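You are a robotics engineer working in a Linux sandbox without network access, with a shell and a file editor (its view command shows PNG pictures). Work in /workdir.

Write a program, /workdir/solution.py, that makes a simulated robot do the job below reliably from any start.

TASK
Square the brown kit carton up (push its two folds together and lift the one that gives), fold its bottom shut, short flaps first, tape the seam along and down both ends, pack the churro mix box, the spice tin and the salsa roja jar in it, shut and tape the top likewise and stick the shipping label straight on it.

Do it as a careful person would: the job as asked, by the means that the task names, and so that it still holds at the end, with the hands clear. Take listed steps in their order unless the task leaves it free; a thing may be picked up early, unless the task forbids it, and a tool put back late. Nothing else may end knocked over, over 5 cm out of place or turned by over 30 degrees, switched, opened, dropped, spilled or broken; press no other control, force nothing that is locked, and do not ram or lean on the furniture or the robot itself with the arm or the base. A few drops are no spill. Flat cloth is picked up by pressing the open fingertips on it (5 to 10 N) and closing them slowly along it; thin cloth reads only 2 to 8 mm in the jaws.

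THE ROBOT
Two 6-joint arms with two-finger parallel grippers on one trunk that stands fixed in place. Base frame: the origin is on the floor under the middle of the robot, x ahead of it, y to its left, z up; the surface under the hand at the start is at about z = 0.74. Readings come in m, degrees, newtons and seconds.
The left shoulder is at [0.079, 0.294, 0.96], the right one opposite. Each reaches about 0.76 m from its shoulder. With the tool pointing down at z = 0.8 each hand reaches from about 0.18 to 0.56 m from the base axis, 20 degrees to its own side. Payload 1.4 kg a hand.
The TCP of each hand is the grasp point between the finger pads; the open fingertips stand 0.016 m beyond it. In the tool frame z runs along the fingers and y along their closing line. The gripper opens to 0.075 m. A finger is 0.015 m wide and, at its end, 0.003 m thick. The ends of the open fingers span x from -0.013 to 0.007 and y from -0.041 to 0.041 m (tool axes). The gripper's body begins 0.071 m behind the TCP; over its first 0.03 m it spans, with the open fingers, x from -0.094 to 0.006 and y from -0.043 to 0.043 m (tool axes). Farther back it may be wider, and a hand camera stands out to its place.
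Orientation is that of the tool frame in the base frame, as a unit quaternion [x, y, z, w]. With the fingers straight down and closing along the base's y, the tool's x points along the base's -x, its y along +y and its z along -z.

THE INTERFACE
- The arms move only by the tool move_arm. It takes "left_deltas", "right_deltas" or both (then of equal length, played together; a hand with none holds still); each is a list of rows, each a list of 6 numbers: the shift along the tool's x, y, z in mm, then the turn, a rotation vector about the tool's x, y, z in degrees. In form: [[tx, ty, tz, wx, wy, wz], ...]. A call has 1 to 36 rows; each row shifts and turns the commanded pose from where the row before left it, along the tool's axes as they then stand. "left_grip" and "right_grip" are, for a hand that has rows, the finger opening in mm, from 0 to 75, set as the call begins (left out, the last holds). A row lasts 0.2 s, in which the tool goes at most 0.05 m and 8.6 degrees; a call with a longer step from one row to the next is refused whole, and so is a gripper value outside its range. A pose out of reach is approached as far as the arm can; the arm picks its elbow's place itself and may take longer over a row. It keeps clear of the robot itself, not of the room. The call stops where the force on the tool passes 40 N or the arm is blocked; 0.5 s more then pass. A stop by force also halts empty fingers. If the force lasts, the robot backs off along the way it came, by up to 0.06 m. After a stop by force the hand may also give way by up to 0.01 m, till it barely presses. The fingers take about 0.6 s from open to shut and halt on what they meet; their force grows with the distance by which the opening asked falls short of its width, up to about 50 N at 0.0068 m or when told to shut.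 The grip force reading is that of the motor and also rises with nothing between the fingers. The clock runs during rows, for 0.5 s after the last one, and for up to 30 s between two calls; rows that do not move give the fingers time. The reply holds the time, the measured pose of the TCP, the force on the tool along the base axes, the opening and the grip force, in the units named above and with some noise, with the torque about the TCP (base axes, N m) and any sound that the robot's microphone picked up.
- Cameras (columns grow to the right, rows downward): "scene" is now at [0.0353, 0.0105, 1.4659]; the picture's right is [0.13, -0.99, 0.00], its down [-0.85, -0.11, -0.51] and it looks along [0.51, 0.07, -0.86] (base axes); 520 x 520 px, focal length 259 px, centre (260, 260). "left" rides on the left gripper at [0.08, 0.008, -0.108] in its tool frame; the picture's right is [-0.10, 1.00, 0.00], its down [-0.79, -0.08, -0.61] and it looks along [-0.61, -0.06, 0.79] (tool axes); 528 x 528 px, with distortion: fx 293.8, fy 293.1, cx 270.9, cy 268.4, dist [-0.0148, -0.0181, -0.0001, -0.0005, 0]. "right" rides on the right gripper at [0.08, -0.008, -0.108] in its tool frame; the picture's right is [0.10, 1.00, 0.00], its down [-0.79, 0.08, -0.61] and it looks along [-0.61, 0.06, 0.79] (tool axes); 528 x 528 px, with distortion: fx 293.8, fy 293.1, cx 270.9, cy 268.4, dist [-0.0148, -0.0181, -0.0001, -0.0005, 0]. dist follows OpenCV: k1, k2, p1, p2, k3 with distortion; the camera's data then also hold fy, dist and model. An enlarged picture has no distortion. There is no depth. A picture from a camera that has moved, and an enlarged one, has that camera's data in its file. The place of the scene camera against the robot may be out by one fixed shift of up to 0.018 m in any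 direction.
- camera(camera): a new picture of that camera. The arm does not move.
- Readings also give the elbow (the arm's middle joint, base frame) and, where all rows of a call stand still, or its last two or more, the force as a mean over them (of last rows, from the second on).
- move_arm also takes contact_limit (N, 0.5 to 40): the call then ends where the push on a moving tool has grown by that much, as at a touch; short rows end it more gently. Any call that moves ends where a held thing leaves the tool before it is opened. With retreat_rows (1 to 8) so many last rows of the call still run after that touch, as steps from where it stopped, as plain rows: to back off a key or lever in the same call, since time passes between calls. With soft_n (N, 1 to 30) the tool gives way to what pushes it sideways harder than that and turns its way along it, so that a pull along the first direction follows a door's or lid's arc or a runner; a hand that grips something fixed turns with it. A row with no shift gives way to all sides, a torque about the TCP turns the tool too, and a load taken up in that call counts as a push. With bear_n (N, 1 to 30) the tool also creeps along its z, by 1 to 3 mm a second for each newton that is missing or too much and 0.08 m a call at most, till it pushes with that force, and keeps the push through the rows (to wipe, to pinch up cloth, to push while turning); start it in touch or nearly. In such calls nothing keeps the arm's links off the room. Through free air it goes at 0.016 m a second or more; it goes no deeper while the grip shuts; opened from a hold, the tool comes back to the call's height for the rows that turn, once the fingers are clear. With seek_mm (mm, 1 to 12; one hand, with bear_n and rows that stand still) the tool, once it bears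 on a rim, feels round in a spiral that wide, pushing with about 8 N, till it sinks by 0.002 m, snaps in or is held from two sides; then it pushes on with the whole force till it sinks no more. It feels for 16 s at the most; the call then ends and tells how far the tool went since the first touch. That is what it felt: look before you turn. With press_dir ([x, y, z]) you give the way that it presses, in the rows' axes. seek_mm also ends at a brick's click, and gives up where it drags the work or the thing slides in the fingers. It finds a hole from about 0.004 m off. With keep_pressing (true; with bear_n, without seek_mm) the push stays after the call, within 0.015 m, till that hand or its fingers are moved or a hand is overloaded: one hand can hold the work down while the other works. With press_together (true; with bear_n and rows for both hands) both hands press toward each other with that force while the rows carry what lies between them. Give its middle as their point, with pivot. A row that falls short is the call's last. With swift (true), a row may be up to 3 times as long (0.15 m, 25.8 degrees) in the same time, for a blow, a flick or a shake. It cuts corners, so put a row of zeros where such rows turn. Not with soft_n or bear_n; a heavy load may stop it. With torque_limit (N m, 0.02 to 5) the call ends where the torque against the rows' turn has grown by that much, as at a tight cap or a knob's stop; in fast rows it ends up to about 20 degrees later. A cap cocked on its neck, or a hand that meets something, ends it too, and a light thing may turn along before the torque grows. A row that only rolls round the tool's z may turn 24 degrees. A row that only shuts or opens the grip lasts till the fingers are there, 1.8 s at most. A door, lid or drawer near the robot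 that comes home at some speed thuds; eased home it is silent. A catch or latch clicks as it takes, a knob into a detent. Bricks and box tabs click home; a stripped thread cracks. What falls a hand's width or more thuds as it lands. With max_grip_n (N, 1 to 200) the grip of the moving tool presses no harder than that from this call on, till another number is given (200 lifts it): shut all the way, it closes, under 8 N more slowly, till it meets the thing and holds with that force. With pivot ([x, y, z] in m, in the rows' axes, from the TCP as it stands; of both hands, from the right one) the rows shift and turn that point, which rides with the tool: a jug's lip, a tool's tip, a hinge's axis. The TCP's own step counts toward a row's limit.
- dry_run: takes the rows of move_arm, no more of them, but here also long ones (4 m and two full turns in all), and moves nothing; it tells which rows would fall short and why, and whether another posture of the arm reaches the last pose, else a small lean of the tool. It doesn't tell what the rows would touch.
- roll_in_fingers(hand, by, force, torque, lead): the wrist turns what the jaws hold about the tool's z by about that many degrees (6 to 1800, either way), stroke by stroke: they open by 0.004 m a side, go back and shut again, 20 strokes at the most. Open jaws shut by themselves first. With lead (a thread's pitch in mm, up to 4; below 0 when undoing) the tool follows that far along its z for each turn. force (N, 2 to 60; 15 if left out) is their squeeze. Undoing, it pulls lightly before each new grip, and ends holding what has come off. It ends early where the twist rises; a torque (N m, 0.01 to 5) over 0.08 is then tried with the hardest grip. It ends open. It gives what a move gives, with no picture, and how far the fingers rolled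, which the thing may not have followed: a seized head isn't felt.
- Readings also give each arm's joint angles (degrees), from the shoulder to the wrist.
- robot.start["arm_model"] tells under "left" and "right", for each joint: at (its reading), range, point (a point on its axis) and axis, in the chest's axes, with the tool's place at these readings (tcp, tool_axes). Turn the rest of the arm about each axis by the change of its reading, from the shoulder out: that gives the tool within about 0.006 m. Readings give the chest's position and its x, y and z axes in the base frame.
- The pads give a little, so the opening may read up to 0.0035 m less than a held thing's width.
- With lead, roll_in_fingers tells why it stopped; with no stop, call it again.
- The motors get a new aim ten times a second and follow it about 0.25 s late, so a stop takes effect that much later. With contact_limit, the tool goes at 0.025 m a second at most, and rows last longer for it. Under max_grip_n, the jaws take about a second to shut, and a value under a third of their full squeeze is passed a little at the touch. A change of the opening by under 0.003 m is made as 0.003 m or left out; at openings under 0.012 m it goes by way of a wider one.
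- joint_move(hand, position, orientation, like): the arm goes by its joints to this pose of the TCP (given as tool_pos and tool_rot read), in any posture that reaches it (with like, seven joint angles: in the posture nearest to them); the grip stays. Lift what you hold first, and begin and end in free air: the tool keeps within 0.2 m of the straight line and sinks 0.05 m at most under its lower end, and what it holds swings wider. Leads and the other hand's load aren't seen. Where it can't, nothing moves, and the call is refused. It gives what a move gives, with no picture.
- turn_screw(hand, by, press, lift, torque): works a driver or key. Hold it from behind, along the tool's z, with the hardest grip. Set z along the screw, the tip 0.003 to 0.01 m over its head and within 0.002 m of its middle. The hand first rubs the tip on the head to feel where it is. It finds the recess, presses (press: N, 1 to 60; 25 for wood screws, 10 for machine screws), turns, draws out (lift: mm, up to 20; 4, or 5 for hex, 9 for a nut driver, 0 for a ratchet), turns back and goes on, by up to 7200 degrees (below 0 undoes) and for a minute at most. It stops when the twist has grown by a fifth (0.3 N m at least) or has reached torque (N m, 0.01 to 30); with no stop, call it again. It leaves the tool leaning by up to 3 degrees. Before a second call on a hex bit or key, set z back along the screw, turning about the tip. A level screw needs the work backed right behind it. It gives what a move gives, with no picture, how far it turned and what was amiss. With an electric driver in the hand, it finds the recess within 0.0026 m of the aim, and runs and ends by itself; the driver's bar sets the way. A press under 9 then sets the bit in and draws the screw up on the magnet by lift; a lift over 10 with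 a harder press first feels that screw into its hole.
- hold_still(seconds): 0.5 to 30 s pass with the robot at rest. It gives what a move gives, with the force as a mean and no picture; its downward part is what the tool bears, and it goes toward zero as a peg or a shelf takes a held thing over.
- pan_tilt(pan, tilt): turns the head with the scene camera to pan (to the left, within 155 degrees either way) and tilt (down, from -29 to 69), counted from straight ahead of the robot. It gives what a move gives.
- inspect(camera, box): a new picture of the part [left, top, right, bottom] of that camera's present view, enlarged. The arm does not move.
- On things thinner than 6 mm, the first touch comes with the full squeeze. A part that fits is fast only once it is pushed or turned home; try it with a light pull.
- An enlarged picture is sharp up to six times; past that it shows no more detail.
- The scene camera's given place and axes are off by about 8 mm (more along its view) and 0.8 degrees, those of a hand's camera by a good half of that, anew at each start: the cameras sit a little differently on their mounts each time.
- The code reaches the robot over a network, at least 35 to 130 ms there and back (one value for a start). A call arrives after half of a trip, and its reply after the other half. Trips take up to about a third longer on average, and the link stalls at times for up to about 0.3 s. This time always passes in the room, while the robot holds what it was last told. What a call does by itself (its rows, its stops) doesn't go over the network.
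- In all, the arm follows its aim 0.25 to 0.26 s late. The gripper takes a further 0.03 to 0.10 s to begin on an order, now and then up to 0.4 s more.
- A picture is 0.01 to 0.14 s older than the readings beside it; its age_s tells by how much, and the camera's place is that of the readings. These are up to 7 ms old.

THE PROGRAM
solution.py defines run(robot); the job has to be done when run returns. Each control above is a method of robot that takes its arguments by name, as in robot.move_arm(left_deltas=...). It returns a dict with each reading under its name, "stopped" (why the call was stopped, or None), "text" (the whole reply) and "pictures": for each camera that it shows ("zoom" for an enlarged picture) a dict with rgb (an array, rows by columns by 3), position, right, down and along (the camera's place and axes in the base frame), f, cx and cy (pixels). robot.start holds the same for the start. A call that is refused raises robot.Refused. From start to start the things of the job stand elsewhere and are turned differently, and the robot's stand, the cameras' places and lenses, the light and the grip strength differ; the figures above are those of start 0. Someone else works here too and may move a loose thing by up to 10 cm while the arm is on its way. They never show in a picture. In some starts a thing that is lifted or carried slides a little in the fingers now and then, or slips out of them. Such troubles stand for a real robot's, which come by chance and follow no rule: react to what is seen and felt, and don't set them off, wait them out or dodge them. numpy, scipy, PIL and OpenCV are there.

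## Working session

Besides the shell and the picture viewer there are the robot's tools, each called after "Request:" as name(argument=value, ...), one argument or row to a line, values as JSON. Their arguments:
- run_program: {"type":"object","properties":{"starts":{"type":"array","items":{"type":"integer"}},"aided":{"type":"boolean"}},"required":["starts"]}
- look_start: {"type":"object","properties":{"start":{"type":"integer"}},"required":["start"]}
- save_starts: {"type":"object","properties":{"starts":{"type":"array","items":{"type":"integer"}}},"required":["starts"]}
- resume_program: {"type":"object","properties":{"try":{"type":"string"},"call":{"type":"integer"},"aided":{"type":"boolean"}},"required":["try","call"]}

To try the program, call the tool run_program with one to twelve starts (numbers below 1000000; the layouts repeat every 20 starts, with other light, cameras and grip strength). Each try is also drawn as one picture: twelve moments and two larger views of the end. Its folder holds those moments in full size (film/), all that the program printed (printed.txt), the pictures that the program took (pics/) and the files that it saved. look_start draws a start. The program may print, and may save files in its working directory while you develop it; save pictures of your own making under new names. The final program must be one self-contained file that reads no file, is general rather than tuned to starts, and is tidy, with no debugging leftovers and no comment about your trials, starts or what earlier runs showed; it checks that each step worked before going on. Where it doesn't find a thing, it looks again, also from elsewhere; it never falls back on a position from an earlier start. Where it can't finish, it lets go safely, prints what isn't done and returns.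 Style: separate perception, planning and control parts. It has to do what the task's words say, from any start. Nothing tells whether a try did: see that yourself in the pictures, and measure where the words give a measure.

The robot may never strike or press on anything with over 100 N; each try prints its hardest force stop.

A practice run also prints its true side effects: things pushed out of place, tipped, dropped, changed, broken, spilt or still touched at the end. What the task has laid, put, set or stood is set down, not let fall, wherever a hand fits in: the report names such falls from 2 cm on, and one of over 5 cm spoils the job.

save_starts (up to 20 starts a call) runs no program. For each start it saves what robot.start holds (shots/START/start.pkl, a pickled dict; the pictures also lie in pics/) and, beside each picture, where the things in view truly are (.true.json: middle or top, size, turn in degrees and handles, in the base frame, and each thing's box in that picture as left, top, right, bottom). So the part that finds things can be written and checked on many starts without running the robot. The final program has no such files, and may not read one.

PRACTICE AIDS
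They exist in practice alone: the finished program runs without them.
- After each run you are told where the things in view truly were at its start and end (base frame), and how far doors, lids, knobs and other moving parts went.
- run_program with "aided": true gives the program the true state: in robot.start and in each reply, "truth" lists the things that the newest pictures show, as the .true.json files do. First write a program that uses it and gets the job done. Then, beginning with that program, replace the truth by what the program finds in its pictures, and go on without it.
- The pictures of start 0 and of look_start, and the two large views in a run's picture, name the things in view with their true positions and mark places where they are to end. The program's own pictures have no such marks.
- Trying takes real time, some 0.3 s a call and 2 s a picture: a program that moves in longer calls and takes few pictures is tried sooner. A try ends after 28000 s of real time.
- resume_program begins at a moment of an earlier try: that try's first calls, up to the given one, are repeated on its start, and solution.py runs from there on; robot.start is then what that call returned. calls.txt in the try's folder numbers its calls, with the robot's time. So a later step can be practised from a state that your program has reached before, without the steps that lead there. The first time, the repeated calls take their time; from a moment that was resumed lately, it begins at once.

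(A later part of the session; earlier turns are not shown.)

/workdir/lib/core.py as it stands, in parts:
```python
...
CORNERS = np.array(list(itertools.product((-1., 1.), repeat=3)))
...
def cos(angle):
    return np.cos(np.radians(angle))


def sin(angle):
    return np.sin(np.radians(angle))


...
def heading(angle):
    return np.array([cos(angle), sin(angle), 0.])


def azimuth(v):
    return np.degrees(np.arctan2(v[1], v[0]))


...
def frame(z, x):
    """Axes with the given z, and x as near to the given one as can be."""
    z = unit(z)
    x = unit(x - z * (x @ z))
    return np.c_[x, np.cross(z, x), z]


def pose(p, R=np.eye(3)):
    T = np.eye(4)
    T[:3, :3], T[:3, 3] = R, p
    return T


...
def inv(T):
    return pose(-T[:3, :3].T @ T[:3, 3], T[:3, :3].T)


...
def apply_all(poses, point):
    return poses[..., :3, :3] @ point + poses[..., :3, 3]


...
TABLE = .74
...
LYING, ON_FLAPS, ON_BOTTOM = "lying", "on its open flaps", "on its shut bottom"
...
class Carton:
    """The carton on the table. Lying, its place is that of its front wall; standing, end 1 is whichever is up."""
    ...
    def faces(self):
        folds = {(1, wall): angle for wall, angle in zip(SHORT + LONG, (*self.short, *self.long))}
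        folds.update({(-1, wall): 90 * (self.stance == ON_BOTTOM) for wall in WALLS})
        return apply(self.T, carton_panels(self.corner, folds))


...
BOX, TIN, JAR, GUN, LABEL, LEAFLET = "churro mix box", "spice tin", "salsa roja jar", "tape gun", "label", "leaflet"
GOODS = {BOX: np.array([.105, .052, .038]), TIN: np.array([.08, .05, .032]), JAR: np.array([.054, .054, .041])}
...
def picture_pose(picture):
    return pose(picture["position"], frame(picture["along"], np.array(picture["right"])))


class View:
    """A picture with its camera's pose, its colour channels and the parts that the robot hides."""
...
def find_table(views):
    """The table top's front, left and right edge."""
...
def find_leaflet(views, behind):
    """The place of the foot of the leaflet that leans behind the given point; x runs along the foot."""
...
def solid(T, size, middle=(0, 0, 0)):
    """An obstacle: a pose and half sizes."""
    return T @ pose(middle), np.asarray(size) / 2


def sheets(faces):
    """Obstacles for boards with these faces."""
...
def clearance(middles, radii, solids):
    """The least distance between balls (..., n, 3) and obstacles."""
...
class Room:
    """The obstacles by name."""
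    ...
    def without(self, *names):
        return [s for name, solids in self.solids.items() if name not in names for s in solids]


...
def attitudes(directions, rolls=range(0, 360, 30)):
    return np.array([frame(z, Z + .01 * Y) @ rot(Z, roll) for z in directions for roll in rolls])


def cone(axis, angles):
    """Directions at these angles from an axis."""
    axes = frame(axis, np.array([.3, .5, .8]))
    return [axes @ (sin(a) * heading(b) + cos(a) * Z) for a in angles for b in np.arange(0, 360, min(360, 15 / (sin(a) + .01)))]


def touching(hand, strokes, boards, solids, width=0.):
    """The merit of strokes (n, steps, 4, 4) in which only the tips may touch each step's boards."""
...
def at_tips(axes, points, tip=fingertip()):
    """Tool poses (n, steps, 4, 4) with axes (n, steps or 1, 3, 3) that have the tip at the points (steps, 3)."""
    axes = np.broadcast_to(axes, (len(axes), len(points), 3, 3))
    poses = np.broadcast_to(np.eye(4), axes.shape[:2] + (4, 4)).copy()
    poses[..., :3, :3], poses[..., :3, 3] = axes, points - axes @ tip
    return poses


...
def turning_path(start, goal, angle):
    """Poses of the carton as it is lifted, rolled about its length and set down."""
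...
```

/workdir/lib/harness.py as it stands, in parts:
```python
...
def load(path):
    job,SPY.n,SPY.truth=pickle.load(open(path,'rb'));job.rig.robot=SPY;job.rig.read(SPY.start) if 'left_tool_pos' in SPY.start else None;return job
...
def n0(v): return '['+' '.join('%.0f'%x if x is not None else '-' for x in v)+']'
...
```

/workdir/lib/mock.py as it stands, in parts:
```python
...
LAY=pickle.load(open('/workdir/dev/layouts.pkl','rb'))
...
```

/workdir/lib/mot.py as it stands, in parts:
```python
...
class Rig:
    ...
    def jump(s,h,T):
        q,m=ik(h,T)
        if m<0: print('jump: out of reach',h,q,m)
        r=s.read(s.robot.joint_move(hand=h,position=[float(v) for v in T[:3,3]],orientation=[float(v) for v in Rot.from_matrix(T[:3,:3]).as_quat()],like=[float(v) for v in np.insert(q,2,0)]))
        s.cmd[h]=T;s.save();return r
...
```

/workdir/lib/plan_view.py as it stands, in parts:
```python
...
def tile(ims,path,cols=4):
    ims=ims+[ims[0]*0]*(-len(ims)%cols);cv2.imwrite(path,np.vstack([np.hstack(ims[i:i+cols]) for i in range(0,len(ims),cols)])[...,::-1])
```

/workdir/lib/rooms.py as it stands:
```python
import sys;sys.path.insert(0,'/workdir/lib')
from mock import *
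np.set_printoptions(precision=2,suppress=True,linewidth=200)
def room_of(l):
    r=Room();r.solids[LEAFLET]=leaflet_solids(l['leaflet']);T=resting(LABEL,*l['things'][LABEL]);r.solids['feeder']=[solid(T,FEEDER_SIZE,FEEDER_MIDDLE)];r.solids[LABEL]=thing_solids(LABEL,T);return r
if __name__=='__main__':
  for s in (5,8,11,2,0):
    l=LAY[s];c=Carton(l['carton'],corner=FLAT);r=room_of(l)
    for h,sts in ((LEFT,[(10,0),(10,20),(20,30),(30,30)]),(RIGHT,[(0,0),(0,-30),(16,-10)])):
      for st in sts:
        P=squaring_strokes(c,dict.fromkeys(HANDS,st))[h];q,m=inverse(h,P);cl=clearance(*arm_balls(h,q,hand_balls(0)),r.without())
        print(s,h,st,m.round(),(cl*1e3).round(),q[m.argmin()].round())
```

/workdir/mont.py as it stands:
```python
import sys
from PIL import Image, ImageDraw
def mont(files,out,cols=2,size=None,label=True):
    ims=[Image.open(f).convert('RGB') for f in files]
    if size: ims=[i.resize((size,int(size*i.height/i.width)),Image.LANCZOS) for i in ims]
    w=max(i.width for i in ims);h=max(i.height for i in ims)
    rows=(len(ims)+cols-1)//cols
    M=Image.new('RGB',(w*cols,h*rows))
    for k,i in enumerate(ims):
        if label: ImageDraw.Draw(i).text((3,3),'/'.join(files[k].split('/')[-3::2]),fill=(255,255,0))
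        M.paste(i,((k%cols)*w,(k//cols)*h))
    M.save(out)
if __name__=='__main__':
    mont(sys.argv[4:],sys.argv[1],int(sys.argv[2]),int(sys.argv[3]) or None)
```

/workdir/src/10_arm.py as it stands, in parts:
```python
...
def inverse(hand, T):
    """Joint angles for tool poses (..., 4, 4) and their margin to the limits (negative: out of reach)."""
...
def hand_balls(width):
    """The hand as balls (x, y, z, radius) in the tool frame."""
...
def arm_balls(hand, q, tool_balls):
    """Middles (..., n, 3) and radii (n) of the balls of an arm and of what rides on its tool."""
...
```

```bash
cd /workdir && cat > /tmp/f1.py <<'E'
import sys;sys.path.insert(0,'/workdir/lib')
from rooms import *
import time
r=Room();sol=r.without()
def left_plan(path,hand,rise,gapw,solids):
    s=SIDE[hand]
    ends=apply_all(path,np.array([-s*END,-rise,0]))
    sk=(-45,-30,-15,0,15,30)
    styles=np.array(list(itertools.product(sk,sk,range(0,360,15))))
    t=np.clip((np.arange(len(path))-1)/(len(path)-3),0,1)
    axes=np.array([[T[:3,:3]@rot(X,roll)@frame(s*X,Z)@rot(Y,a+(b-a)*u) for T,u in zip(path,t)] for a,b,roll in styles])
    S=at_tips(axes,ends);boards=[[solid(T,[2*END,.25,2*FLANK])] for T in path]
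    m=touching(hand,S,boards,solids,gapw)
    q=inverse(hand,S)[0];jump=np.abs(np.diff(q,axis=1)).max((1,2));m=np.where(jump<55,m,-1)
    k=m.argmax();return m[k],styles[k],(m>0).sum(),jump[k]
for place in [(.425,-.124,-94),(.44,-.14,-89)]:
  for goal in [(.42,-.1,-85),(.40,-.02,-82),(.36,0,-90)]:
    for ang in (180,-180):
      for hand in HANDS:
        t0=time.time();path=turning_path(Carton(place,ON_FLAPS),Carton(goal,ON_BOTTOM),ang)
        print(place,goal,ang,hand,*[left_plan(path,hand,rise,g,sol) for rise,g in ((.02,.04),)],round(time.time()-t0,1))
E
OMP_NUM_THREADS=1 python /tmp/f1.py
```

```text
(0.425, -0.124, -94) (0.42, -0.1, -85) 180 left (np.float64(0.27668591017448324), array([-30,  30, 300]), np.int64(6), np.float64(51.23374606123566)) 0.6
(0.425, -0.124, -94) (0.42, -0.1, -85) 180 right (np.float64(-1.0), array([-45, -45,   0]), np.int64(0), np.float64(357.3677512896544)) 0.6
(0.425, -0.124, -94) (0.42, -0.1, -85) -180 left (np.float64(-0.141625427728678), array([ 30, -15, 150]), np.int64(0), np.float64(46.18219415633502)) 0.6
(0.425, -0.124, -94) (0.42, -0.1, -85) -180 right (np.float64(-1.0), array([-45, -45,   0]), np.int64(0), np.float64(65.74959712594335)) 0.6
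(0.425, -0.124, -94) (0.4, -0.02, -82) 180 left (np.float64(-0.13333206513087248), array([-30,  30, 315]), np.int64(0), np.float64(51.64600146603677)) 0.6
(0.425, -0.124, -94) (0.4, -0.02, -82) 180 right (np.float64(-1.0), array([-45, -45,   0]), np.int64(0), np.float64(356.08813877509886)) 0.6
(0.425, -0.124, -94) (0.4, -0.02, -82) -180 left (np.float64(-0.2132703998168921), array([ 15, -15, 120]), np.int64(0), np.float64(43.64154739644073)) 0.6
(0.425, -0.124, -94) (0.4, -0.02, -82) -180 right (np.float64(-1.0), array([-45, -45,   0]), np.int64(0), np.float64(62.98131613891229)) 0.6
(0.425, -0.124, -94) (0.36, 0, -90) 180 left (np.float64(-0.9447571972887433), array([-15,  15, 330]), np.int64(0), np.float64(51.081629011393765)) 0.6
(0.425, -0.124, -94) (0.36, 0, -90) 180 right (np.float64(-1.0), array([-45, -45,   0]), np.int64(0), np.float64(352.3899197538615)) 0.6
(0.425, -0.124, -94) (0.36, 0, -90) -180 left (np.float64(0.1184093192057863), array([ 15, -15,  90]), np.int64(3), np.float64(53.66967470249704)) 0.6
(0.425, -0.124, -94) (0.36, 0, -90) -180 right (np.float64(-1.0), array([-45, -45,   0]), np.int64(0), np.float64(59.63531748980128)) 0.6
(0.44, -0.14, -89) (0.42, -0.1, -85) 180 left (np.float64(0.1146338418216833), array([-30,  30, 315]), np.int64(1), np.float64(43.968024186216184)) 0.6
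(0.44, -0.14, -89) (0.42, -0.1, -85) 180 right (np.float64(-1.0), array([-45, -45,   0]), np.int64(0), np.float64(359.0312294745575)) 0.6
(0.44, -0.14, -89) (0.42, -0.1, -85) -180 left (np.float64(-0.14162542772868036), array([ 30, -15, 150]), np.int64(0), np.float64(41.88122648870199)) 0.6
(0.44, -0.14, -89) (0.42, -0.1, -85) -180 right (np.float64(-1.0), array([-45, -45,   0]), np.int64(0), np.float64(69.558629948749)) 0.6
(0.44, -0.14, -89) (0.4, -0.02, -82) 180 left (np.float64(-0.1556201756091061), array([-30,  30, 315]), np.int64(0), np.float64(48.767402776543605)) 0.6
(0.44, -0.14, -89) (0.4, -0.02, -82) 180 right (np.float64(-1.0), array([-45, -45,   0]), np.int64(0), np.float64(357.06967686292865)) 0.6
(0.44, -0.14, -89) (0.4, -0.02, -82) -180 left (np.float64(-0.03616754622824322), array([ 30, -45,  90]), np.int64(0), np.float64(52.693615072425814)) 0.6
(0.44, -0.14, -89) (0.4, -0.02, -82) -180 right (np.float64(-1.0), array([-45, -45,   0]), np.int64(0), np.float64(66.46056024345557)) 0.6
(0.44, -0.14, -89) (0.36, 0, -90) 180 left (np.float64(-0.24229992843830198), array([-15,  15, 315]), np.int64(0), np.float64(53.64365884183713)) 0.6
(0.44, -0.14, -89) (0.36, 0, -90) 180 right (np.float64(-1.0), array([-45, -45,   0]), np.int64(0), np.float64(352.38090484672796)) 0.6
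(0.44, -0.14, -89) (0.36, 0, -90) -180 left (np.float64(0.1630905887841223), array([ 15, -30,  60]), np.int64(3), np.float64(50.166757193467554)) 0.6
(0.44, -0.14, -89) (0.36, 0, -90) -180 right (np.float64(-1.0), array([-45, -45,   0]), np.int64(0), np.float64(62.85649227137585)) 0.6
```

```bash
cd /workdir && cat > /tmp/f2.py <<'E'
import sys;sys.path.insert(0,'/workdir/lib')
from rooms import *
import time
r=Room();sol=r.without()
def left_plan(path,hand,rise,gapw,solids,vary=True):
    s=SIDE[hand];up=rise*path[-1][2,:3]
    ends=apply_all(path,-s*END*X+up)
    sk=(-45,-30,-15,0,15,30)
    styles=np.array([x for x in itertools.product(sk,sk,range(0,360,15)) if vary or x[0]==x[1]])
    t=np.clip((np.arange(len(path))-1)/(len(path)-3),0,1)
    axes=np.array([[T[:3,:3]@rot(X,roll)@frame(s*X,Z)@rot(Y,a+(b-a)*u) for T,u in zip(path,t)] for a,b,roll in styles])
    S=at_tips(axes,ends);boards=[[solid(T,[2*END,.25,2*FLANK])] for T in path]
    m=touching(hand,S,boards,solids,gapw)
    q=inverse(hand,S)[0];jump=np.abs(np.diff(q,axis=1)).max((1,2));m=np.where(jump<55,m,-1)
    k=m.argmax()
    yaws = np.array([rot(Z, azimuth(T[:3, 0])) for T in path]);axes = attitudes(cone(-X, (15, 30, 45, 58)));right = at_tips(yaws @ axes[:, None], apply_all(path,END*X+up))
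    return '%.2f %s n%d R%.2f'%(m[k],styles[k],(m>0).sum(),touching(RIGHT,right,boards,solids).max())
for place in [(.425,-.124,-94),(.44,-.14,-85),(.41,-.09,-80)]:
  for goal in [(.44,-.12,-85),(.42,-.06,-82),(.38,0,-82)]:
    for ang in (90,-90):
        A=Carton(place,ON_FLAPS);mid=Carton((np.array(place)+goal)/2);mid=mid.but(place=mid.place+[0,0,0]);B=Carton(goal,ON_BOTTOM)
        print(place,goal,ang,'|',left_plan(turning_path(A,mid,ang),LEFT,0,.05,sol,False),'|',left_plan(turning_path(mid,B,ang),LEFT,.018,.04,sol,False),'|',left_plan(turning_path(mid,B,ang),LEFT,.018,.04,sol))
E
OMP_NUM_THREADS=1 python /tmp/f2.py
```

```text
(0.425, -0.124, -94) (0.44, -0.12, -85) 90 | 0.52 [15 15 45] n3 R1.00 | 0.61 [ 15  15 135] n4 R1.00 | 0.66 [-15  15  60] n20 R1.00
(0.425, -0.124, -94) (0.44, -0.12, -85) -90 | 1.00 [ 15  15 150] n11 R1.00 | 0.79 [ 15  15 225] n6 R1.00 | 0.79 [ 15  15 225] n13 R1.00
(0.425, -0.124, -94) (0.42, -0.06, -82) 90 | 0.52 [15 15 45] n3 R1.00 | 0.29 [ 30  30 135] n2 R1.00 | 0.61 [-15  15  60] n11 R1.00
(0.425, -0.124, -94) (0.42, -0.06, -82) -90 | 0.95 [ 15  15 150] n5 R1.00 | 0.42 [ 15  15 225] n5 R1.00 | 0.42 [ 15  15 225] n10 R1.00
(0.425, -0.124, -94) (0.38, 0, -82) 90 | 0.50 [15 15 45] n3 R1.00 | 0.29 [ 30  30 135] n3 R1.00 | 0.29 [ 15  30 135] n6 R1.00
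(0.425, -0.124, -94) (0.38, 0, -82) -90 | 0.79 [ 15  15 150] n7 R1.00 | 0.29 [ 30  30 225] n5 R1.00 | 0.29 [ 30  15 225] n10 R1.00
(0.44, -0.14, -85) (0.44, -0.12, -85) 90 | 0.74 [15 15 30] n7 R1.00 | 0.61 [ 15  15 135] n5 R1.00 | 0.61 [ 15  15 135] n22 R1.00
(0.44, -0.14, -85) (0.44, -0.12, -85) -90 | 1.00 [ 15  15 135] n9 R1.00 | 0.58 [ 15  15 210] n7 R1.00 | 0.58 [ 15  15 210] n16 R1.00
(0.44, -0.14, -85) (0.42, -0.06, -82) 90 | 0.74 [15 15 30] n6 R1.00 | 0.49 [ 15  15 120] n4 R1.00 | 0.49 [ 15  15 120] n9 R1.00
(0.44, -0.14, -85) (0.42, -0.06, -82) -90 | 0.91 [ 15  15 135] n7 R1.00 | 0.35 [ 15  15 210] n5 R1.00 | 0.35 [ 15  15 210] n10 R1.00
(0.44, -0.14, -85) (0.38, 0, -82) 90 | 0.74 [15 15 30] n5 R1.00 | 0.32 [ 15  15 120] n2 R1.00 | 0.32 [ 15  15 120] n4 R1.00
(0.44, -0.14, -85) (0.38, 0, -82) -90 | 0.71 [ 15  15 135] n7 R1.00 | 0.29 [ 30  30 225] n2 R1.00 | 0.29 [ 30  15 225] n4 R1.00
(0.41, -0.09, -80) (0.44, -0.12, -85) 90 | 0.77 [15 15 30] n7 R1.00 | 0.61 [ 15  15 120] n6 R1.00 | 0.61 [ 15  15 120] n14 R1.00
(0.41, -0.09, -80) (0.44, -0.12, -85) -90 | 0.67 [ 15  15 120] n7 R1.00 | 0.58 [ 15  15 210] n5 R1.00 | 0.58 [ 15  15 210] n11 R1.00
(0.41, -0.09, -80) (0.42, -0.06, -82) 90 | 0.77 [15 15 30] n6 R1.00 | 0.48 [ 15  15 120] n4 R1.00 | 0.48 [ 15  15 120] n8 R1.00
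(0.41, -0.09, -80) (0.42, -0.06, -82) -90 | 0.63 [ 15  15 135] n6 R1.00 | 0.35 [ 15  15 210] n4 R1.00 | 0.35 [ 15  15 210] n8 R1.00
(0.41, -0.09, -80) (0.38, 0, -82) 90 | 0.64 [15 15 30] n6 R1.00 | 0.29 [ 30  30 135] n3 R1.00 | 0.29 [ 15  30 135] n6 R1.00
(0.41, -0.09, -80) (0.38, 0, -82) -90 | 0.63 [ 15  15 135] n5 R1.00 | 0.29 [ 30  30 225] n2 R1.00 | 0.29 [ 30  15 225] n4 R1.00
```

```bash
cd /workdir && cat /tmp/t2.py; cat shots/0/pics/*scene*.true.json | head -c 3500; ls runs/032_start42 runs/032_start42/pics | head -60
```

```text
import sys; sys.path.insert(0,'/workdir/lib')
from harness import *
from scipy.spatial.transform import Rotation as Rn
c=Carton((.42,-.09,-85),ON_BOTTOM);F=c.faces();boards=sheets(np.concatenate([F[:4],F[5::2]]))
def poses(name,V,drop):
    x,y,yaw,lean,roll,dx=V.T;n=len(V);T=np.tile(np.eye(4),(n,1,1));G=T.copy()
    T[:,:3,:3]=Rn.from_euler('ZX',np.c_[yaw,roll],degrees=True).as_matrix();s=GOODS[name]
    T[:,:3,3]=np.c_[x,y,.0075+drop+s[2]/2*cos(roll)+s[1]/2*abs(sin(roll))]
    G[:,:3,:3]=frame(-Z,X)@Rn.from_euler('Y',lean[:,None],degrees=True).as_matrix();G[:,0,3]=dx;G[:,2,3]=s[2]/2-.006
    return c.ground@T,G
def score(name,V,drop,others=()):
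    T,G=poses(name,V,drop);P=np.stack([pose(h*Z)@T@G for h in (0,.03,.06,.1,.14)],1);q,m=inverse(LEFT,P)
    mid,r=arm_balls(LEFT,q,hand_balls(GOODS[name][1]+.008));cl=clearance(mid,r,boards).min(1)
    cl=np.minimum(cl,(mid[:,0,:,2]-r).min(-1)-TABLE+.005)
    s=GOODS[name]/2;pts=np.array([.027*heading(a) for a in range(0,360,30)]) if name==JAR else CORNERS[::2]*s*[1,1,0]
    L=np.einsum('nij,pj->npi',(inv(c.ground)@T)[:,:3,:3],pts)+(inv(c.ground)@T)[:,None,:3,3];cl=np.minimum(cl,(np.array([.11,.075])-np.abs(L[...,:2])).min((1,2))+.01)
    return np.minimum(cl,(m.min(1)-5)/200)
rng=np.random.default_rng(0)
for pl,sp in (((.42,-.09,-82),0),((.42,-.09,-82),-20),((.42,-.09,-82),-35),((.38,.0,-82),0)):
 c=Carton(pl,ON_BOTTOM,short=sp);F=c.faces();boards=sheets(np.concatenate([F[:4],F[5::2]]));print(pl,sp)
 for name,pts in ((BOX,((.045,.033),(.0,.033),(-.03,.033),(.03,-.033))),(TIN,((-.05,-.033),(-.03,-.033),(-.01,-.033),(.055,-.033),(-.04,.033))),(JAR,((.06,-.036),(0,-.036),(-.03,-.036),(-.04,0),(.06,.036)))):
  for x,y in pts:
    lo=np.array([x,y,0,-45,-22,-.025*(name==BOX)-.018*(name==TIN)]);hi=np.array([x,y,360,30,22,-lo[5]])
    V=rng.uniform(lo,hi,(2500,6));s=score(name,V,.005)
    for k in range(4):
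        top=V[np.argsort(-s)[:20]];V=np.vstack([top,np.clip(top.repeat(20,0)+rng.normal(0,1,(400,6))*(hi-lo)*[0,0,.02,.08,.1,.2]*.7**k,lo-[0,0,40,0,0,0],hi+[0,0,40,0,0,0])]);s=score(name,V,.005)
    print(name[:3],n0([x*1e3,y*1e3]),round(s.max()*1e3),n0(V[s.argmax()][2:]*[1,1,1,1e3]),end=' | ')
  print()
{"time_s": 0.0, "things": [{"name": "brown kit carton", "centre": [0.371, -0.08, 0.742], "size": [0.22, 0.101, 0.004], "yaw": -73.0, "tilt": 0, "foot_top_z": [0.74, 0.743]}, {"name": "churro mix box", "centre": [0.433, 0.207, 0.759], "size": [0.105, 0.052, 0.038], "yaw": 23.0, "tilt": 0, "foot_top_z": [0.74, 0.778], "box": [197, 238, 221, 275]}, {"name": "brown kit carton inside", "top": [0.328, -0.093, 0.818], "size": [0.208, 0.138], "yaw": -73.0}, {"name": "spice tin", "centre": [0.299, 0.126, 0.756], "size": [0.08, 0.05, 0.032], "yaw": 25.0, "tilt": 0, "foot_top_z": [0.74, 0.772], "box": [215, 283, 238, 315]}, {"name": "salsa roja jar", "centre": [0.494, 0.386, 0.76], "size": [0.054, 0.054, 0.041], "yaw": -111.0, "tilt": 0, "foot_top_z": [0.74, 0.781], "box": [154, 233, 165, 243]}, {"name": "shipping label", "centre": [0.582, 0.175, 0.815], "size": [0.076, 0.114, 0.0], "yaw": -97.0, "tilt": 0, "foot_top_z": [0.814, 0.816], "box": [210, 194, 243, 225]}, {"name": "brown kit carton left bottom flap", "centre": [0.28, -0.071, 0.748], "handles": [[0.258, -0.103, 0.749]], "moves": "turns", "axis": [0.29, -0.96, 0.03], "pivot": [0.316, -0.06, 0.748], "now": 0.0, "shut_open": [90.0, 0.0], "box": [267, 299, 323, 333]}, {"name": "brown kit carton left wall", "centre": [0.361, -0.047, 0.748], "moves": "turns", "axis": [-0.96, -0.29, 0.0], "pivot": [0.383, -0.118, 0.749], "now": 2.0, "shut_open": [90.0, 0.0], "box": [260, 270, 316, 307]}, {"name": "brown kit carton front bottom flap",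 "centre": [0.286, -0.106, 0.742], "handles": [[0.247, -0.08, 0.742]], "moves": "turns", "axis": [-0.29, 0.96, 0.0], "pivot": [0.323, -0.095, 0.742], "now": 0.0, "shut_open": [90.0, 0.0], "box": [267, 301, 347, 335]}, {"name": "brown kit carton left top flap", "centre": [0.442, -0.022, 0.748], "handles": [[0.471, -0.014, 0.748]], "moves": "turns", "axis": [-0.29, 0.96, -0.03], "pivot": [0.406, -0.033, 0.748], "now": 0.0, "shut_open": [90.0, 0.0], "box": [257, 250, 307, 278]}, {"name": "brown kit carton front top flap", "centre": [0.456, -0.055, 0.742], "handles": [[0.485, -0.046, 0.742]], "moves": "turns", "axis": [0.29, -0.96, 0.0], "pivot": [0.42, -0.066, 0.742], "now": 0.0, "shut_open": [90.0, 0.0], "box": [257, 250, 308, 275]}, {"name": "brown kit carton back wall", "centre": [0.414, -0.224, 0.751], "moves": "turns", "axis": [-0.96, -0.29, 0.0], "pivot": [0.446, -0.329, 0.749], "now": 178.0, "shut_open": [90.0, 0.0], "box": [307, 260, 389, 300]}, {"name": "brown kit carton back bottom flap", "centre": [0.329, -0.249, 0.751], "handles": [[0.311, -0.292, 0.751]], "moves": "turns", "axis": [0.29, -0.96, 0.0], "pivot": [0.366, -0.238, 0.751], "now": 0.0, "shut_open": [90.0, 0.0], "box": [318, 289, 398, 325]}, {"name": "brown kit carton back top flap", "centre": [0.499, -0.198, 0.751], "handles": [[0.528, -0.19, 0.751]], "moves": "turns", "axis": [-0.29, 0.96, 0.0], "pivot": [0.463, -0.209, 0.751], "now": 0.0, "shut_open": [90.0, 0.0], "box": [303, 240, 374, 269]}, {"name": "label feeder", "centre": [0.608, 0.171, 0.777], "size": [0.12, 0.118, 0.075], "yaw": -97.0, "tilt": 0, "foot_top_z": [0.74, 0.815], "box": [210, 188, 252, 232]}, {"name": "red tape gun", "centre": [0.436, -0.404, 0.769], "size": [0.307, 0.125, 0.058], "yaw": 0.0, "tilt": 0, "foot_top_z": [0.74, 0.798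], "handles": [[0.342, -0.42, 0.769]], "box": [384, 243, 432, 330]}]}runs/032_start42:
calls.txt
ck_down.pkl
ck_gun.pkl
ck_taped.pkl
film
film.png
log.txt
pics
printed.txt
snap_133.png
snap_142l.png
snap_145r.png
snap_147.png
solution.py
trace.txt

runs/032_start42/pics:
128_zoom.json
128_zoom.png
130_right.json
130_right.png
135_zoom.json
135_zoom.png
137_zoom.json
137_zoom.png
163_zoom.json
163_zoom.png
171_zoom.json
171_zoom.png
173_left.json
173_left.png
176_right.json
176_right.png
179_zoom.json
179_zoom.png
```

```bash
cd /workdir && cat > /tmp/t3.py <<'E'
import sys; sys.path.insert(0,'/workdir/lib')
from harness import *
from scipy.spatial.transform import Rotation as Rn
def poses(name,V,drop):
    x,y,yaw,lean,roll,dx=V.T;n=len(V);T=np.tile(np.eye(4),(n,1,1));G=T.copy()
    T[:,:3,:3]=Rn.from_euler('ZX',np.c_[yaw,roll],degrees=True).as_matrix();s=GOODS[name]
    T[:,:3,3]=np.c_[x,y,.0075+drop+s[2]/2*cos(roll)+s[1]/2*abs(sin(roll))]
    G[:,:3,:3]=frame(-Z,X)@Rn.from_euler('Y',lean[:,None],degrees=True).as_matrix();G[:,0,3]=dx;G[:,2,3]=s[2]/2-.010
    return c.ground@T,G
def score(name,V,drop,others=()):
    T,G=poses(name,V,drop);P=np.stack([pose(h*Z)@T@G for h in (0,)],1);q,m=inverse(LEFT,P)
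    mid,r=arm_balls(LEFT,q,hand_balls(GOODS[name][1]+.008));cl=clearance(mid,r,boards+list(others)).min(1)
    cl=np.minimum(cl,(mid[:,0,:,2]-r).min(-1)-TABLE+.01)
    s=GOODS[name]/2;pts=np.array([.027*heading(a) for a in range(0,360,30)]) if name==JAR else CORNERS[::2]*s*[1,1,0]
    L=np.einsum('nij,pj->npi',(inv(c.ground)@T)[:,:3,:3],pts)+(inv(c.ground)@T)[:,None,:3,3];cl=np.minimum(cl,(np.array([.11,.075])-np.abs(L[...,:2])).min((1,2))+.005)
    return np.minimum(cl,(m.min(1)-5)/200)
rng=np.random.default_rng(0)
for pl,sp in (((.44,-.13,-85),0),((.42,-.07,-82),0),((.40,-.0,-82),0)):
 c=Carton(pl,ON_BOTTOM,short=sp);F=c.faces();boards=sheets(np.concatenate([F[:4],F[5::2]]));print(pl,sp)
 for name,pts in ((BOX,((.04,0),(.04,.033),(.04,-.033),(.02,0))),(TIN,((-.01,0),(-.01,.018),(-.01,-.018),(0.005,.018),(.005,-.018))),(JAR,((.07,0),(.07,.018),(.07,-.018),(.07,.035),(-.02,.018)))):
  for x,y in pts:
    lo=np.array([x,y,0,-45,-22,-.025*(name==BOX)-.018*(name==TIN)]);hi=np.array([x,y,360,30,22,-lo[5]])
    V=rng.uniform(lo,hi,(4000,6));s=score(name,V,.005)
    for k in range(5):
        top=V[np.argsort(-s)[:20]];V=np.vstack([top,np.clip(top.repeat(20,0)+rng.normal(0,1,(400,6))*(hi-lo)*[0,0,.02,.08,.1,.2]*.7**k,lo-[0,0,40,0,0,0],hi+[0,0,40,0,0,0])]);s=score(name,V,.005)
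    print(name[:3],n0([x*1e3,y*1e3]),round(s.max()*1e3),n0(V[s.argmax()][2:]*[1,1,1,1e3]),end=' | ')
  print()
E
OMP_NUM_THREADS=1 python /tmp/t3.py
```

```text
(0.44, -0.13, -85) 0
chu [40 0] 15 [180 -45 2 -20] | chu [40 33] 9 [185 -38 -22 -8] | chu [40 -33] 8 [193 -43 22 -25] | chu [20 0] 10 [200 -42 -5 -25] | 
spi [-10 0] -3 [271 -9 12 18] | spi [-10 18] 4 [205 -22 -22 -18] | spi [-10 -18] -3 [271 -10 22 18] | spi [5 18] 6 [200 -26 -18 -17] | spi [5 -18] -2 [269 -2 22 16] | 
sal [70 0] 5 [180 -45 1 0] | sal [70 18] 5 [180 -45 -18 0] | sal [70 -18] 5 [180 -45 7 0] | sal [70 35] 5 [180 -45 -22 0] | sal [-20 18] -4 [181 -29 -14 0] | 
(0.42, -0.07, -82) 0
chu [40 0] 15 [180 -45 1 -20] | chu [40 33] 10 [181 -10 -22 25] | chu [40 -33] 8 [194 -42 22 -22] | chu [20 0] 11 [181 -7 -6 8] | 
spi [-10 0] 10 [188 -8 -14 -18] | spi [-10 18] 10 [188 -8 -17 -18] | spi [-10 -18] 9 [201 -8 -1 -16] | spi [5 18] 11 [181 -8 -16 -8] | spi [5 -18] 9 [203 -7 3 -0] | 
sal [70 0] 5 [180 -45 -3 0] | sal [70 18] 5 [180 -45 -18 0] | sal [70 -18] 5 [180 -45 12 0] | sal [70 35] 5 [180 -45 -22 0] | sal [-20 18] 5 [196 -2 -22 0] | 
(0.4, -0.0, -82) 0
chu [40 0] 15 [180 -45 2 -20] | chu [40 33] 10 [182 -10 -22 25] | chu [40 -33] 8 [194 -43 22 -25] | chu [20 0] 11 [180 -7 -4 8] | 
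spi [-10 0] 10 [193 -7 -13 -14] | spi [-10 18] 11 [185 -7 -18 -18] | spi [-10 -18] 9 [201 -8 -1 -16] | spi [5 18] 12 [179 -7 -14 -7] | spi [5 -18] 9 [202 -8 3 -2] | 
sal [70 0] 5 [180 -45 5 0] | sal [70 18] 5 [180 -45 -15 0] | sal [70 -18] 5 [180 -45 12 0] | sal [70 35] 5 [180 -45 -22 0] | sal [-20 18] 5 [194 -1 -22 0] | 
```

View /workdir/runs/032_start42/snap_147.png

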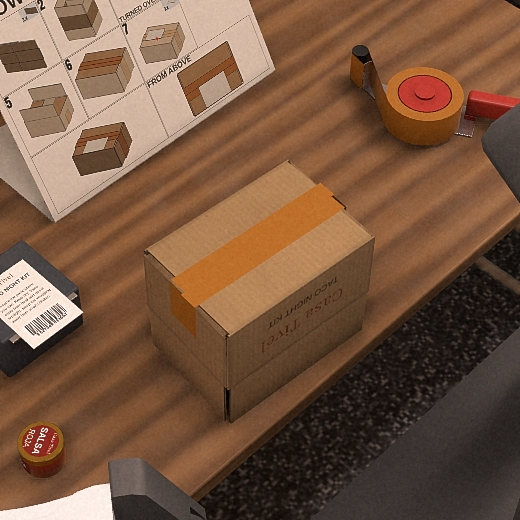

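```bash
cd /workdir && cat > /tmp/l1.py <<'E'
import sys;sys.path.insert(0,'/workdir/lib')
from rooms import *
f=lambda v:'(%.2f %.2f %.0f)'%tuple(v)
for s in range(20):
    l=LAY[s];print(s,'T %.2f %.2f %.2f'%tuple(l['table']),'C',f(l['carton']),'Lf',f(l['leaflet']),*[n[:3]+f(p) for n,p in l['things'].items()])
E
python /tmp/l1.py; tail -25 lib/mock.py
```

```text
0 T 0.22 0.53 -0.70 C (0.37 -0.08 -73) Lf (0.68 -0.15 -85) chu(0.43 0.21 23) spi(0.30 0.13 25) sal(0.49 0.39 -111) tap(0.34 -0.42 0) lab(0.58 0.17 -97)
1 T 0.25 0.43 -0.83 C (0.50 -0.14 -88) Lf (0.66 -0.22 -97) chu(0.50 0.07 76) spi(0.41 0.05 -102) sal(0.45 0.18 157) tap(0.49 -0.62 16) lab(0.61 0.09 -77)
2 T 0.33 0.38 -0.87 C (0.50 -0.18 -90) Lf (0.78 -0.28 -91) chu(0.49 0.04 -94) spi(0.38 0.02 -20) sal(0.47 0.18 121) tap(0.44 -0.62 10) lab(0.61 0.07 -90)
3 T 0.21 0.35 -0.85 C (0.38 -0.14 -61) Lf (0.67 -0.30 -95) chu(0.39 0.07 -128) spi(0.27 0.04 11) sal(0.43 0.23 -170) tap(0.37 -0.60 -14) lab(0.54 0.08 -70)
4 T 0.23 0.51 -0.68 C (0.34 -0.07 -74) Lf (0.68 -0.14 -82) chu(0.46 0.30 69) spi(0.39 0.17 -23) sal(0.32 0.34 -56) tap(0.37 -0.53 24) lab(0.58 0.19 -97)
5 T 0.37 0.29 -0.95 C (0.52 -0.21 -65) Lf (0.86 -0.33 -104) chu(0.55 0.01 -87) spi(0.46 0.02 96) sal(0.49 0.11 -10) tap(0.56 -0.72 -1) lab(0.71 0.01 -63)
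6 T 0.36 0.36 -0.87 C (0.51 -0.17 -98) Lf (0.85 -0.23 -82) chu(0.56 0.03 -47) spi(0.44 0.05 -130) sal(0.49 0.17 171) tap(0.52 -0.70 34) lab(0.68 0.08 -95)
7 T 0.29 0.45 -0.78 C (0.43 -0.08 -72) Lf (0.78 -0.20 -88) chu(0.37 0.12 -42) spi(0.50 0.27 59) sal(0.51 0.12 -73) tap(0.41 -0.50 20) lab(0.63 0.14 -116)
8 T 0.27 0.27 -0.98 C (0.51 -0.25 -91) Lf (0.70 -0.37 -94) chu(0.46 -0.07 16) spi(0.48 0.07 -80) sal(0.32 -0.05 94) tap(0.38 -0.63 0) lab(0.59 -0.05 -89)
9 T 0.27 0.37 -0.87 C (0.50 -0.21 -73) Lf (0.80 -0.17 -85) chu(0.52 0.01 36) spi(0.39 0.04 78) sal(0.43 0.24 0) tap(0.39 -0.68 22) lab(0.63 0.05 -93)
10 T 0.20 0.46 -0.77 C (0.32 -0.10 -77) Lf (0.74 -0.10 -78) chu(0.38 0.13 -108) spi(0.29 0.17 98) sal(0.29 0.30 -4) tap(0.36 -0.47 -13) lab(0.50 0.18 -124)
11 T 0.31 0.29 -0.94 C (0.52 -0.20 -106) Lf (0.81 -0.27 -96) chu(0.49 0.22 -29) spi(0.52 0.05 -58) sal(0.39 -0.05 -86) tap(0.46 -0.59 3) lab(0.65 0.03 -74)
        def pr(P): p=(np.asarray(P,float)-T[:3,3])@T[:3,:3];return p[...,:2]/np.maximum(p[...,2:],.02)*f+259.5,p[...,2]
        def face(F,col,bias=0):
            uv,z=pr(F)
            if z.min()>.02:
                n=unit(np.cross(F[1]-F[0],F[3]-F[0]));k=.62+.38*abs(n@unit([.25,.15,1]))
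                items.append((np.linalg.norm(F.mean(0)-T[:3,3])+bias,uv,tuple(float(c*k) for c in col)))
        fr,a,b=s.l['table']
        for x in np.arange(0,.7,.1):
            for y in np.linspace(b,a,13)[:-1]:
                w=(a-b)/12;face(np.array([(fr+x,y,TABLE),(fr+x+.102,y,TABLE),(fr+x+.102,y+w+.002,TABLE),(fr+x,y+w+.002,TABLE)]),(135,95,63),9)
        P=planar(*s.l['leaflet'],TABLE)@pose([0,0,0],rot(X,-25));face(apply(P,[(-.2,0,0),(.2,0,0),(.2,0,.3),(-.2,0,.3)]),(255,250,240),5)
        F=s.job.belief() if s.job and hasattr(s.job,'belief') and s.job.belief() is not None else flat_carton_faces(s.l['carton'])
        for c in F: face(c,(185,148,98))
        for c in apply(resting(LABEL,*s.l['things'][LABEL]),block(FEEDER_SIZE,FEEDER_MIDDLE)): face(c,(55,58,66),.05)
        for n,P in s.th.items():
            for k,c in enumerate(apply(P,SHAPES[n][0])): face(c,COLS.get(n) or ((190,55,45) if k<6 else (175,100,35)),-.05*(n==LABEL))
        for h in HANDS:
            m,r=arm_balls(h,inverse(h,s.T[h])[0],hand_balls(s.w[h]));uv,z=pr(m)
            for c,d,q in zip(uv,z,r):
                if d>q+.01: items.append((d,(c,q*f/d),(35,35,35)))
        for d,g,col in sorted(items,key=lambda i:-i[0]):
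            if isinstance(g,tuple): cv2.circle(im,tuple(int(v) for v in np.clip(g[0],-9e3,9e3)),int(g[1]),col,-1,cv2.LINE_AA)
            else: cv2.fillConvexPoly(im,(g*16).astype(np.int32),col,cv2.LINE_AA,4)
        s.frames.append(im)
        return dict(rgb=im,position=T[:3,3],right=T[:3,0],down=T[:3,1],along=T[:3,2],f=f,cx=260,cy=260)Traceback (most recent call last):
  File "/tmp/l1.py", line 5, in <module>
    l=LAY[s];print(s,'T %.2f %.2f %.2f'%tuple(l['table']),'C',f(l['carton']),'Lf',f(l['leaflet']),*[n[:3]+f(p) for n,p in l['things'].items()])
      ~~~^^^
KeyError: 12
```

```bash
cd /workdir && cat > /tmp/l2.py <<'E'
import sys,glob,json;sys.path.insert(0,'/workdir/lib')
from rooms import *
f=lambda v:'(%.2f %.2f %.0f)'%tuple(v)
for s in range(12,20):
    st=pickle.load(open(f'/workdir/shots/{s}/start.pkl','rb'));T={}
    for p in glob.glob(f'/workdir/shots/{s}/pics/*.true.json'):
        for t in json.load(open(p))['things']: T[t['name']]=t
    pic=st['pictures']['scene'];v=View('scene',pic,picture_pose(pic))
    c=T['brown kit carton'];car=np.array([*c['centre'][:2],c['yaw']])
    if car[2]>0: car[2]-=180
    try: tb=find_table([v])
    except Failure: tb=None
    lf,q=find_leaflet([v],car)
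    th={}
    for n,k in ((BOX,BOX),(TIN,TIN),(JAR,JAR),(LABEL,'shipping label'),(GUN,'red tape gun')):
        if k in T: th[n]=np.array([*(T[k]['handles'][0] if n==GUN else T[k]['centre'])[:2],T[k]['yaw']])
    print(s,tb,f(car),'Lf',f(lf),round(q,2),*[n[:3]+f(p) for n,p in th.items()],[k for k in T if 'carton' not in k and k not in th][:5])
    LAY[s]=dict(table=tb,carton=car,leaflet=lf,things=th,start={k:x for k,x in st.items() if k!='pictures'})
pickle.dump(LAY,open('/tmp/lay20.pkl','wb'));print(LAY[0].keys())
E
python /tmp/l2.py
```

```text
12 (np.float64(0.29000000000000015), np.float64(0.3650000000000011), np.float64(-0.8749999999999999)) (0.54 -0.24 -101) Lf (0.83 -0.13 -106) 0.73 chu(0.43 0.19 75) spi(0.40 0.02 -73) sal(0.50 -0.05 109) lab(0.56 0.14 -63) ['shipping label', 'folded teal t-shirt', 'label feeder']
13 (np.float64(0.2600000000000001), np.float64(0.4500000000000013), np.float64(-0.5049999999999996)) (0.43 -0.06 -79) Lf (0.76 0.08 -76) 0.67 chu(0.41 0.15 168) spi(0.62 -0.01 -162) sal(0.45 0.26 -92) lab(0.62 0.17 -91) ['shipping label', 'label feeder']
14 (np.float64(0.3250000000000002), np.float64(0.3400000000000012), np.float64(-0.8949999999999999)) (0.49 -0.21 -102) Lf (0.81 -0.24 -90) 0.83 chu(0.50 0.04 -87) spi(0.41 -0.01 44) sal(0.56 0.16 148) lab(0.65 0.03 -86) ['shipping label', 'folded teal t-shirt']
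15 (np.float64(0.27500000000000013), np.float64(0.4600000000000013), np.float64(-0.7499999999999998)) (0.52 -0.10 -78) Lf (0.70 0.03 -90) 0.74 chu(0.41 0.13 161) spi(0.33 -0.00 58) sal(0.37 0.33 -150) lab(0.50 0.28 -87) ['shipping label', 'label feeder']
16 (np.float64(0.3550000000000002), np.float64(0.4650000000000012), np.float64(-0.6349999999999997)) (0.53 -0.08 -94) Lf (0.99 -0.16 -72) 0.65 chu(0.44 0.10 136) spi(0.57 0.25 -12) sal(0.42 0.30 141) lab(0.67 0.17 -90) ['shipping label', 'folded teal t-shirt']
17 (np.float64(0.30500000000000016), np.float64(0.5050000000000012), np.float64(-0.7249999999999998)) (0.50 -0.03 -90) Lf (0.92 -0.29 -56) 0.69 chu(0.51 0.36 114) spi(0.48 0.23 21) sal(0.36 0.35 12) lab(0.61 0.23 -90) ['shipping label', 'label feeder']Traceback (most recent call last):
  File "/tmp/l2.py", line 9, in <module>
    c=T['brown kit carton'];car=np.array([*c['centre'][:2],c['yaw']])
      ~^^^^^^^^^^^^^^^^^^^^
KeyError: 'brown kit carton'
```

```bash
cd /workdir && cat > /tmp/l3.py <<'E'
import sys,glob,json
known=('brown kit','churro','spice','salsa','shipping','label feeder','red tape')
for s in range(20):
    T={}
    for p in glob.glob(f'/workdir/shots/{s}/pics/*.true.json'):
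        for t in json.load(open(p))['things']: T[t['name']]=t
    print(s,[(k,t.get('centre') or t.get('top'),t.get('size')) for k,t in T.items() if not k.startswith(known)], [k for k in ('brown kit carton','red tape gun') if k not in T])
E
python /tmp/l3.py; python mont.py m.png 4 400 shots/1[2-9]/pics/*scene.png
```

```text
0 [] []
1 [('folded teal t-shirt', [0.528, 0.695, 0.771], [0.189, 0.229, 0.021])] ['red tape gun']
2 [('folded teal t-shirt', [0.516, 0.639, 0.75], [0.189, 0.229, 0.021])] ['red tape gun']
3 [] ['red tape gun']
4 [('folded teal t-shirt', [0.428, 0.795, 0.771], [0.189, 0.229, 0.021])] ['red tape gun']
5 [('folded teal t-shirt', [0.566, 0.589, 0.75], [0.189, 0.229, 0.021])] ['red tape gun']
6 [('folded teal t-shirt', [0.578, 0.645, 0.771], [0.189, 0.229, 0.021])] ['red tape gun']
7 [] []
8 [('folded teal t-shirt', [0.466, 0.539, 0.75], [0.189, 0.229, 0.021])] ['brown kit carton', 'red tape gun']
9 [] ['red tape gun']
10 [] ['red tape gun']
11 [('folded teal t-shirt', [0.516, 0.589, 0.75], [0.189, 0.229, 0.021])] ['brown kit carton', 'red tape gun']
12 [('folded teal t-shirt', [0.466, 0.639, 0.75], [0.189, 0.229, 0.021])] ['red tape gun']
13 [] ['red tape gun']
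14 [('folded teal t-shirt', [0.516, 0.639, 0.75], [0.189, 0.229, 0.021])] ['red tape gun']
15 [] ['red tape gun']
16 [('folded teal t-shirt', [0.576, 0.738, 0.791], [0.189, 0.229, 0.021])] ['red tape gun']
17 [] ['red tape gun']
18 [('folded teal t-shirt', [0.466, 0.589, 0.75], [0.189, 0.229, 0.021])] ['brown kit carton', 'red tape gun']
19 [] ['red tape gun']
```

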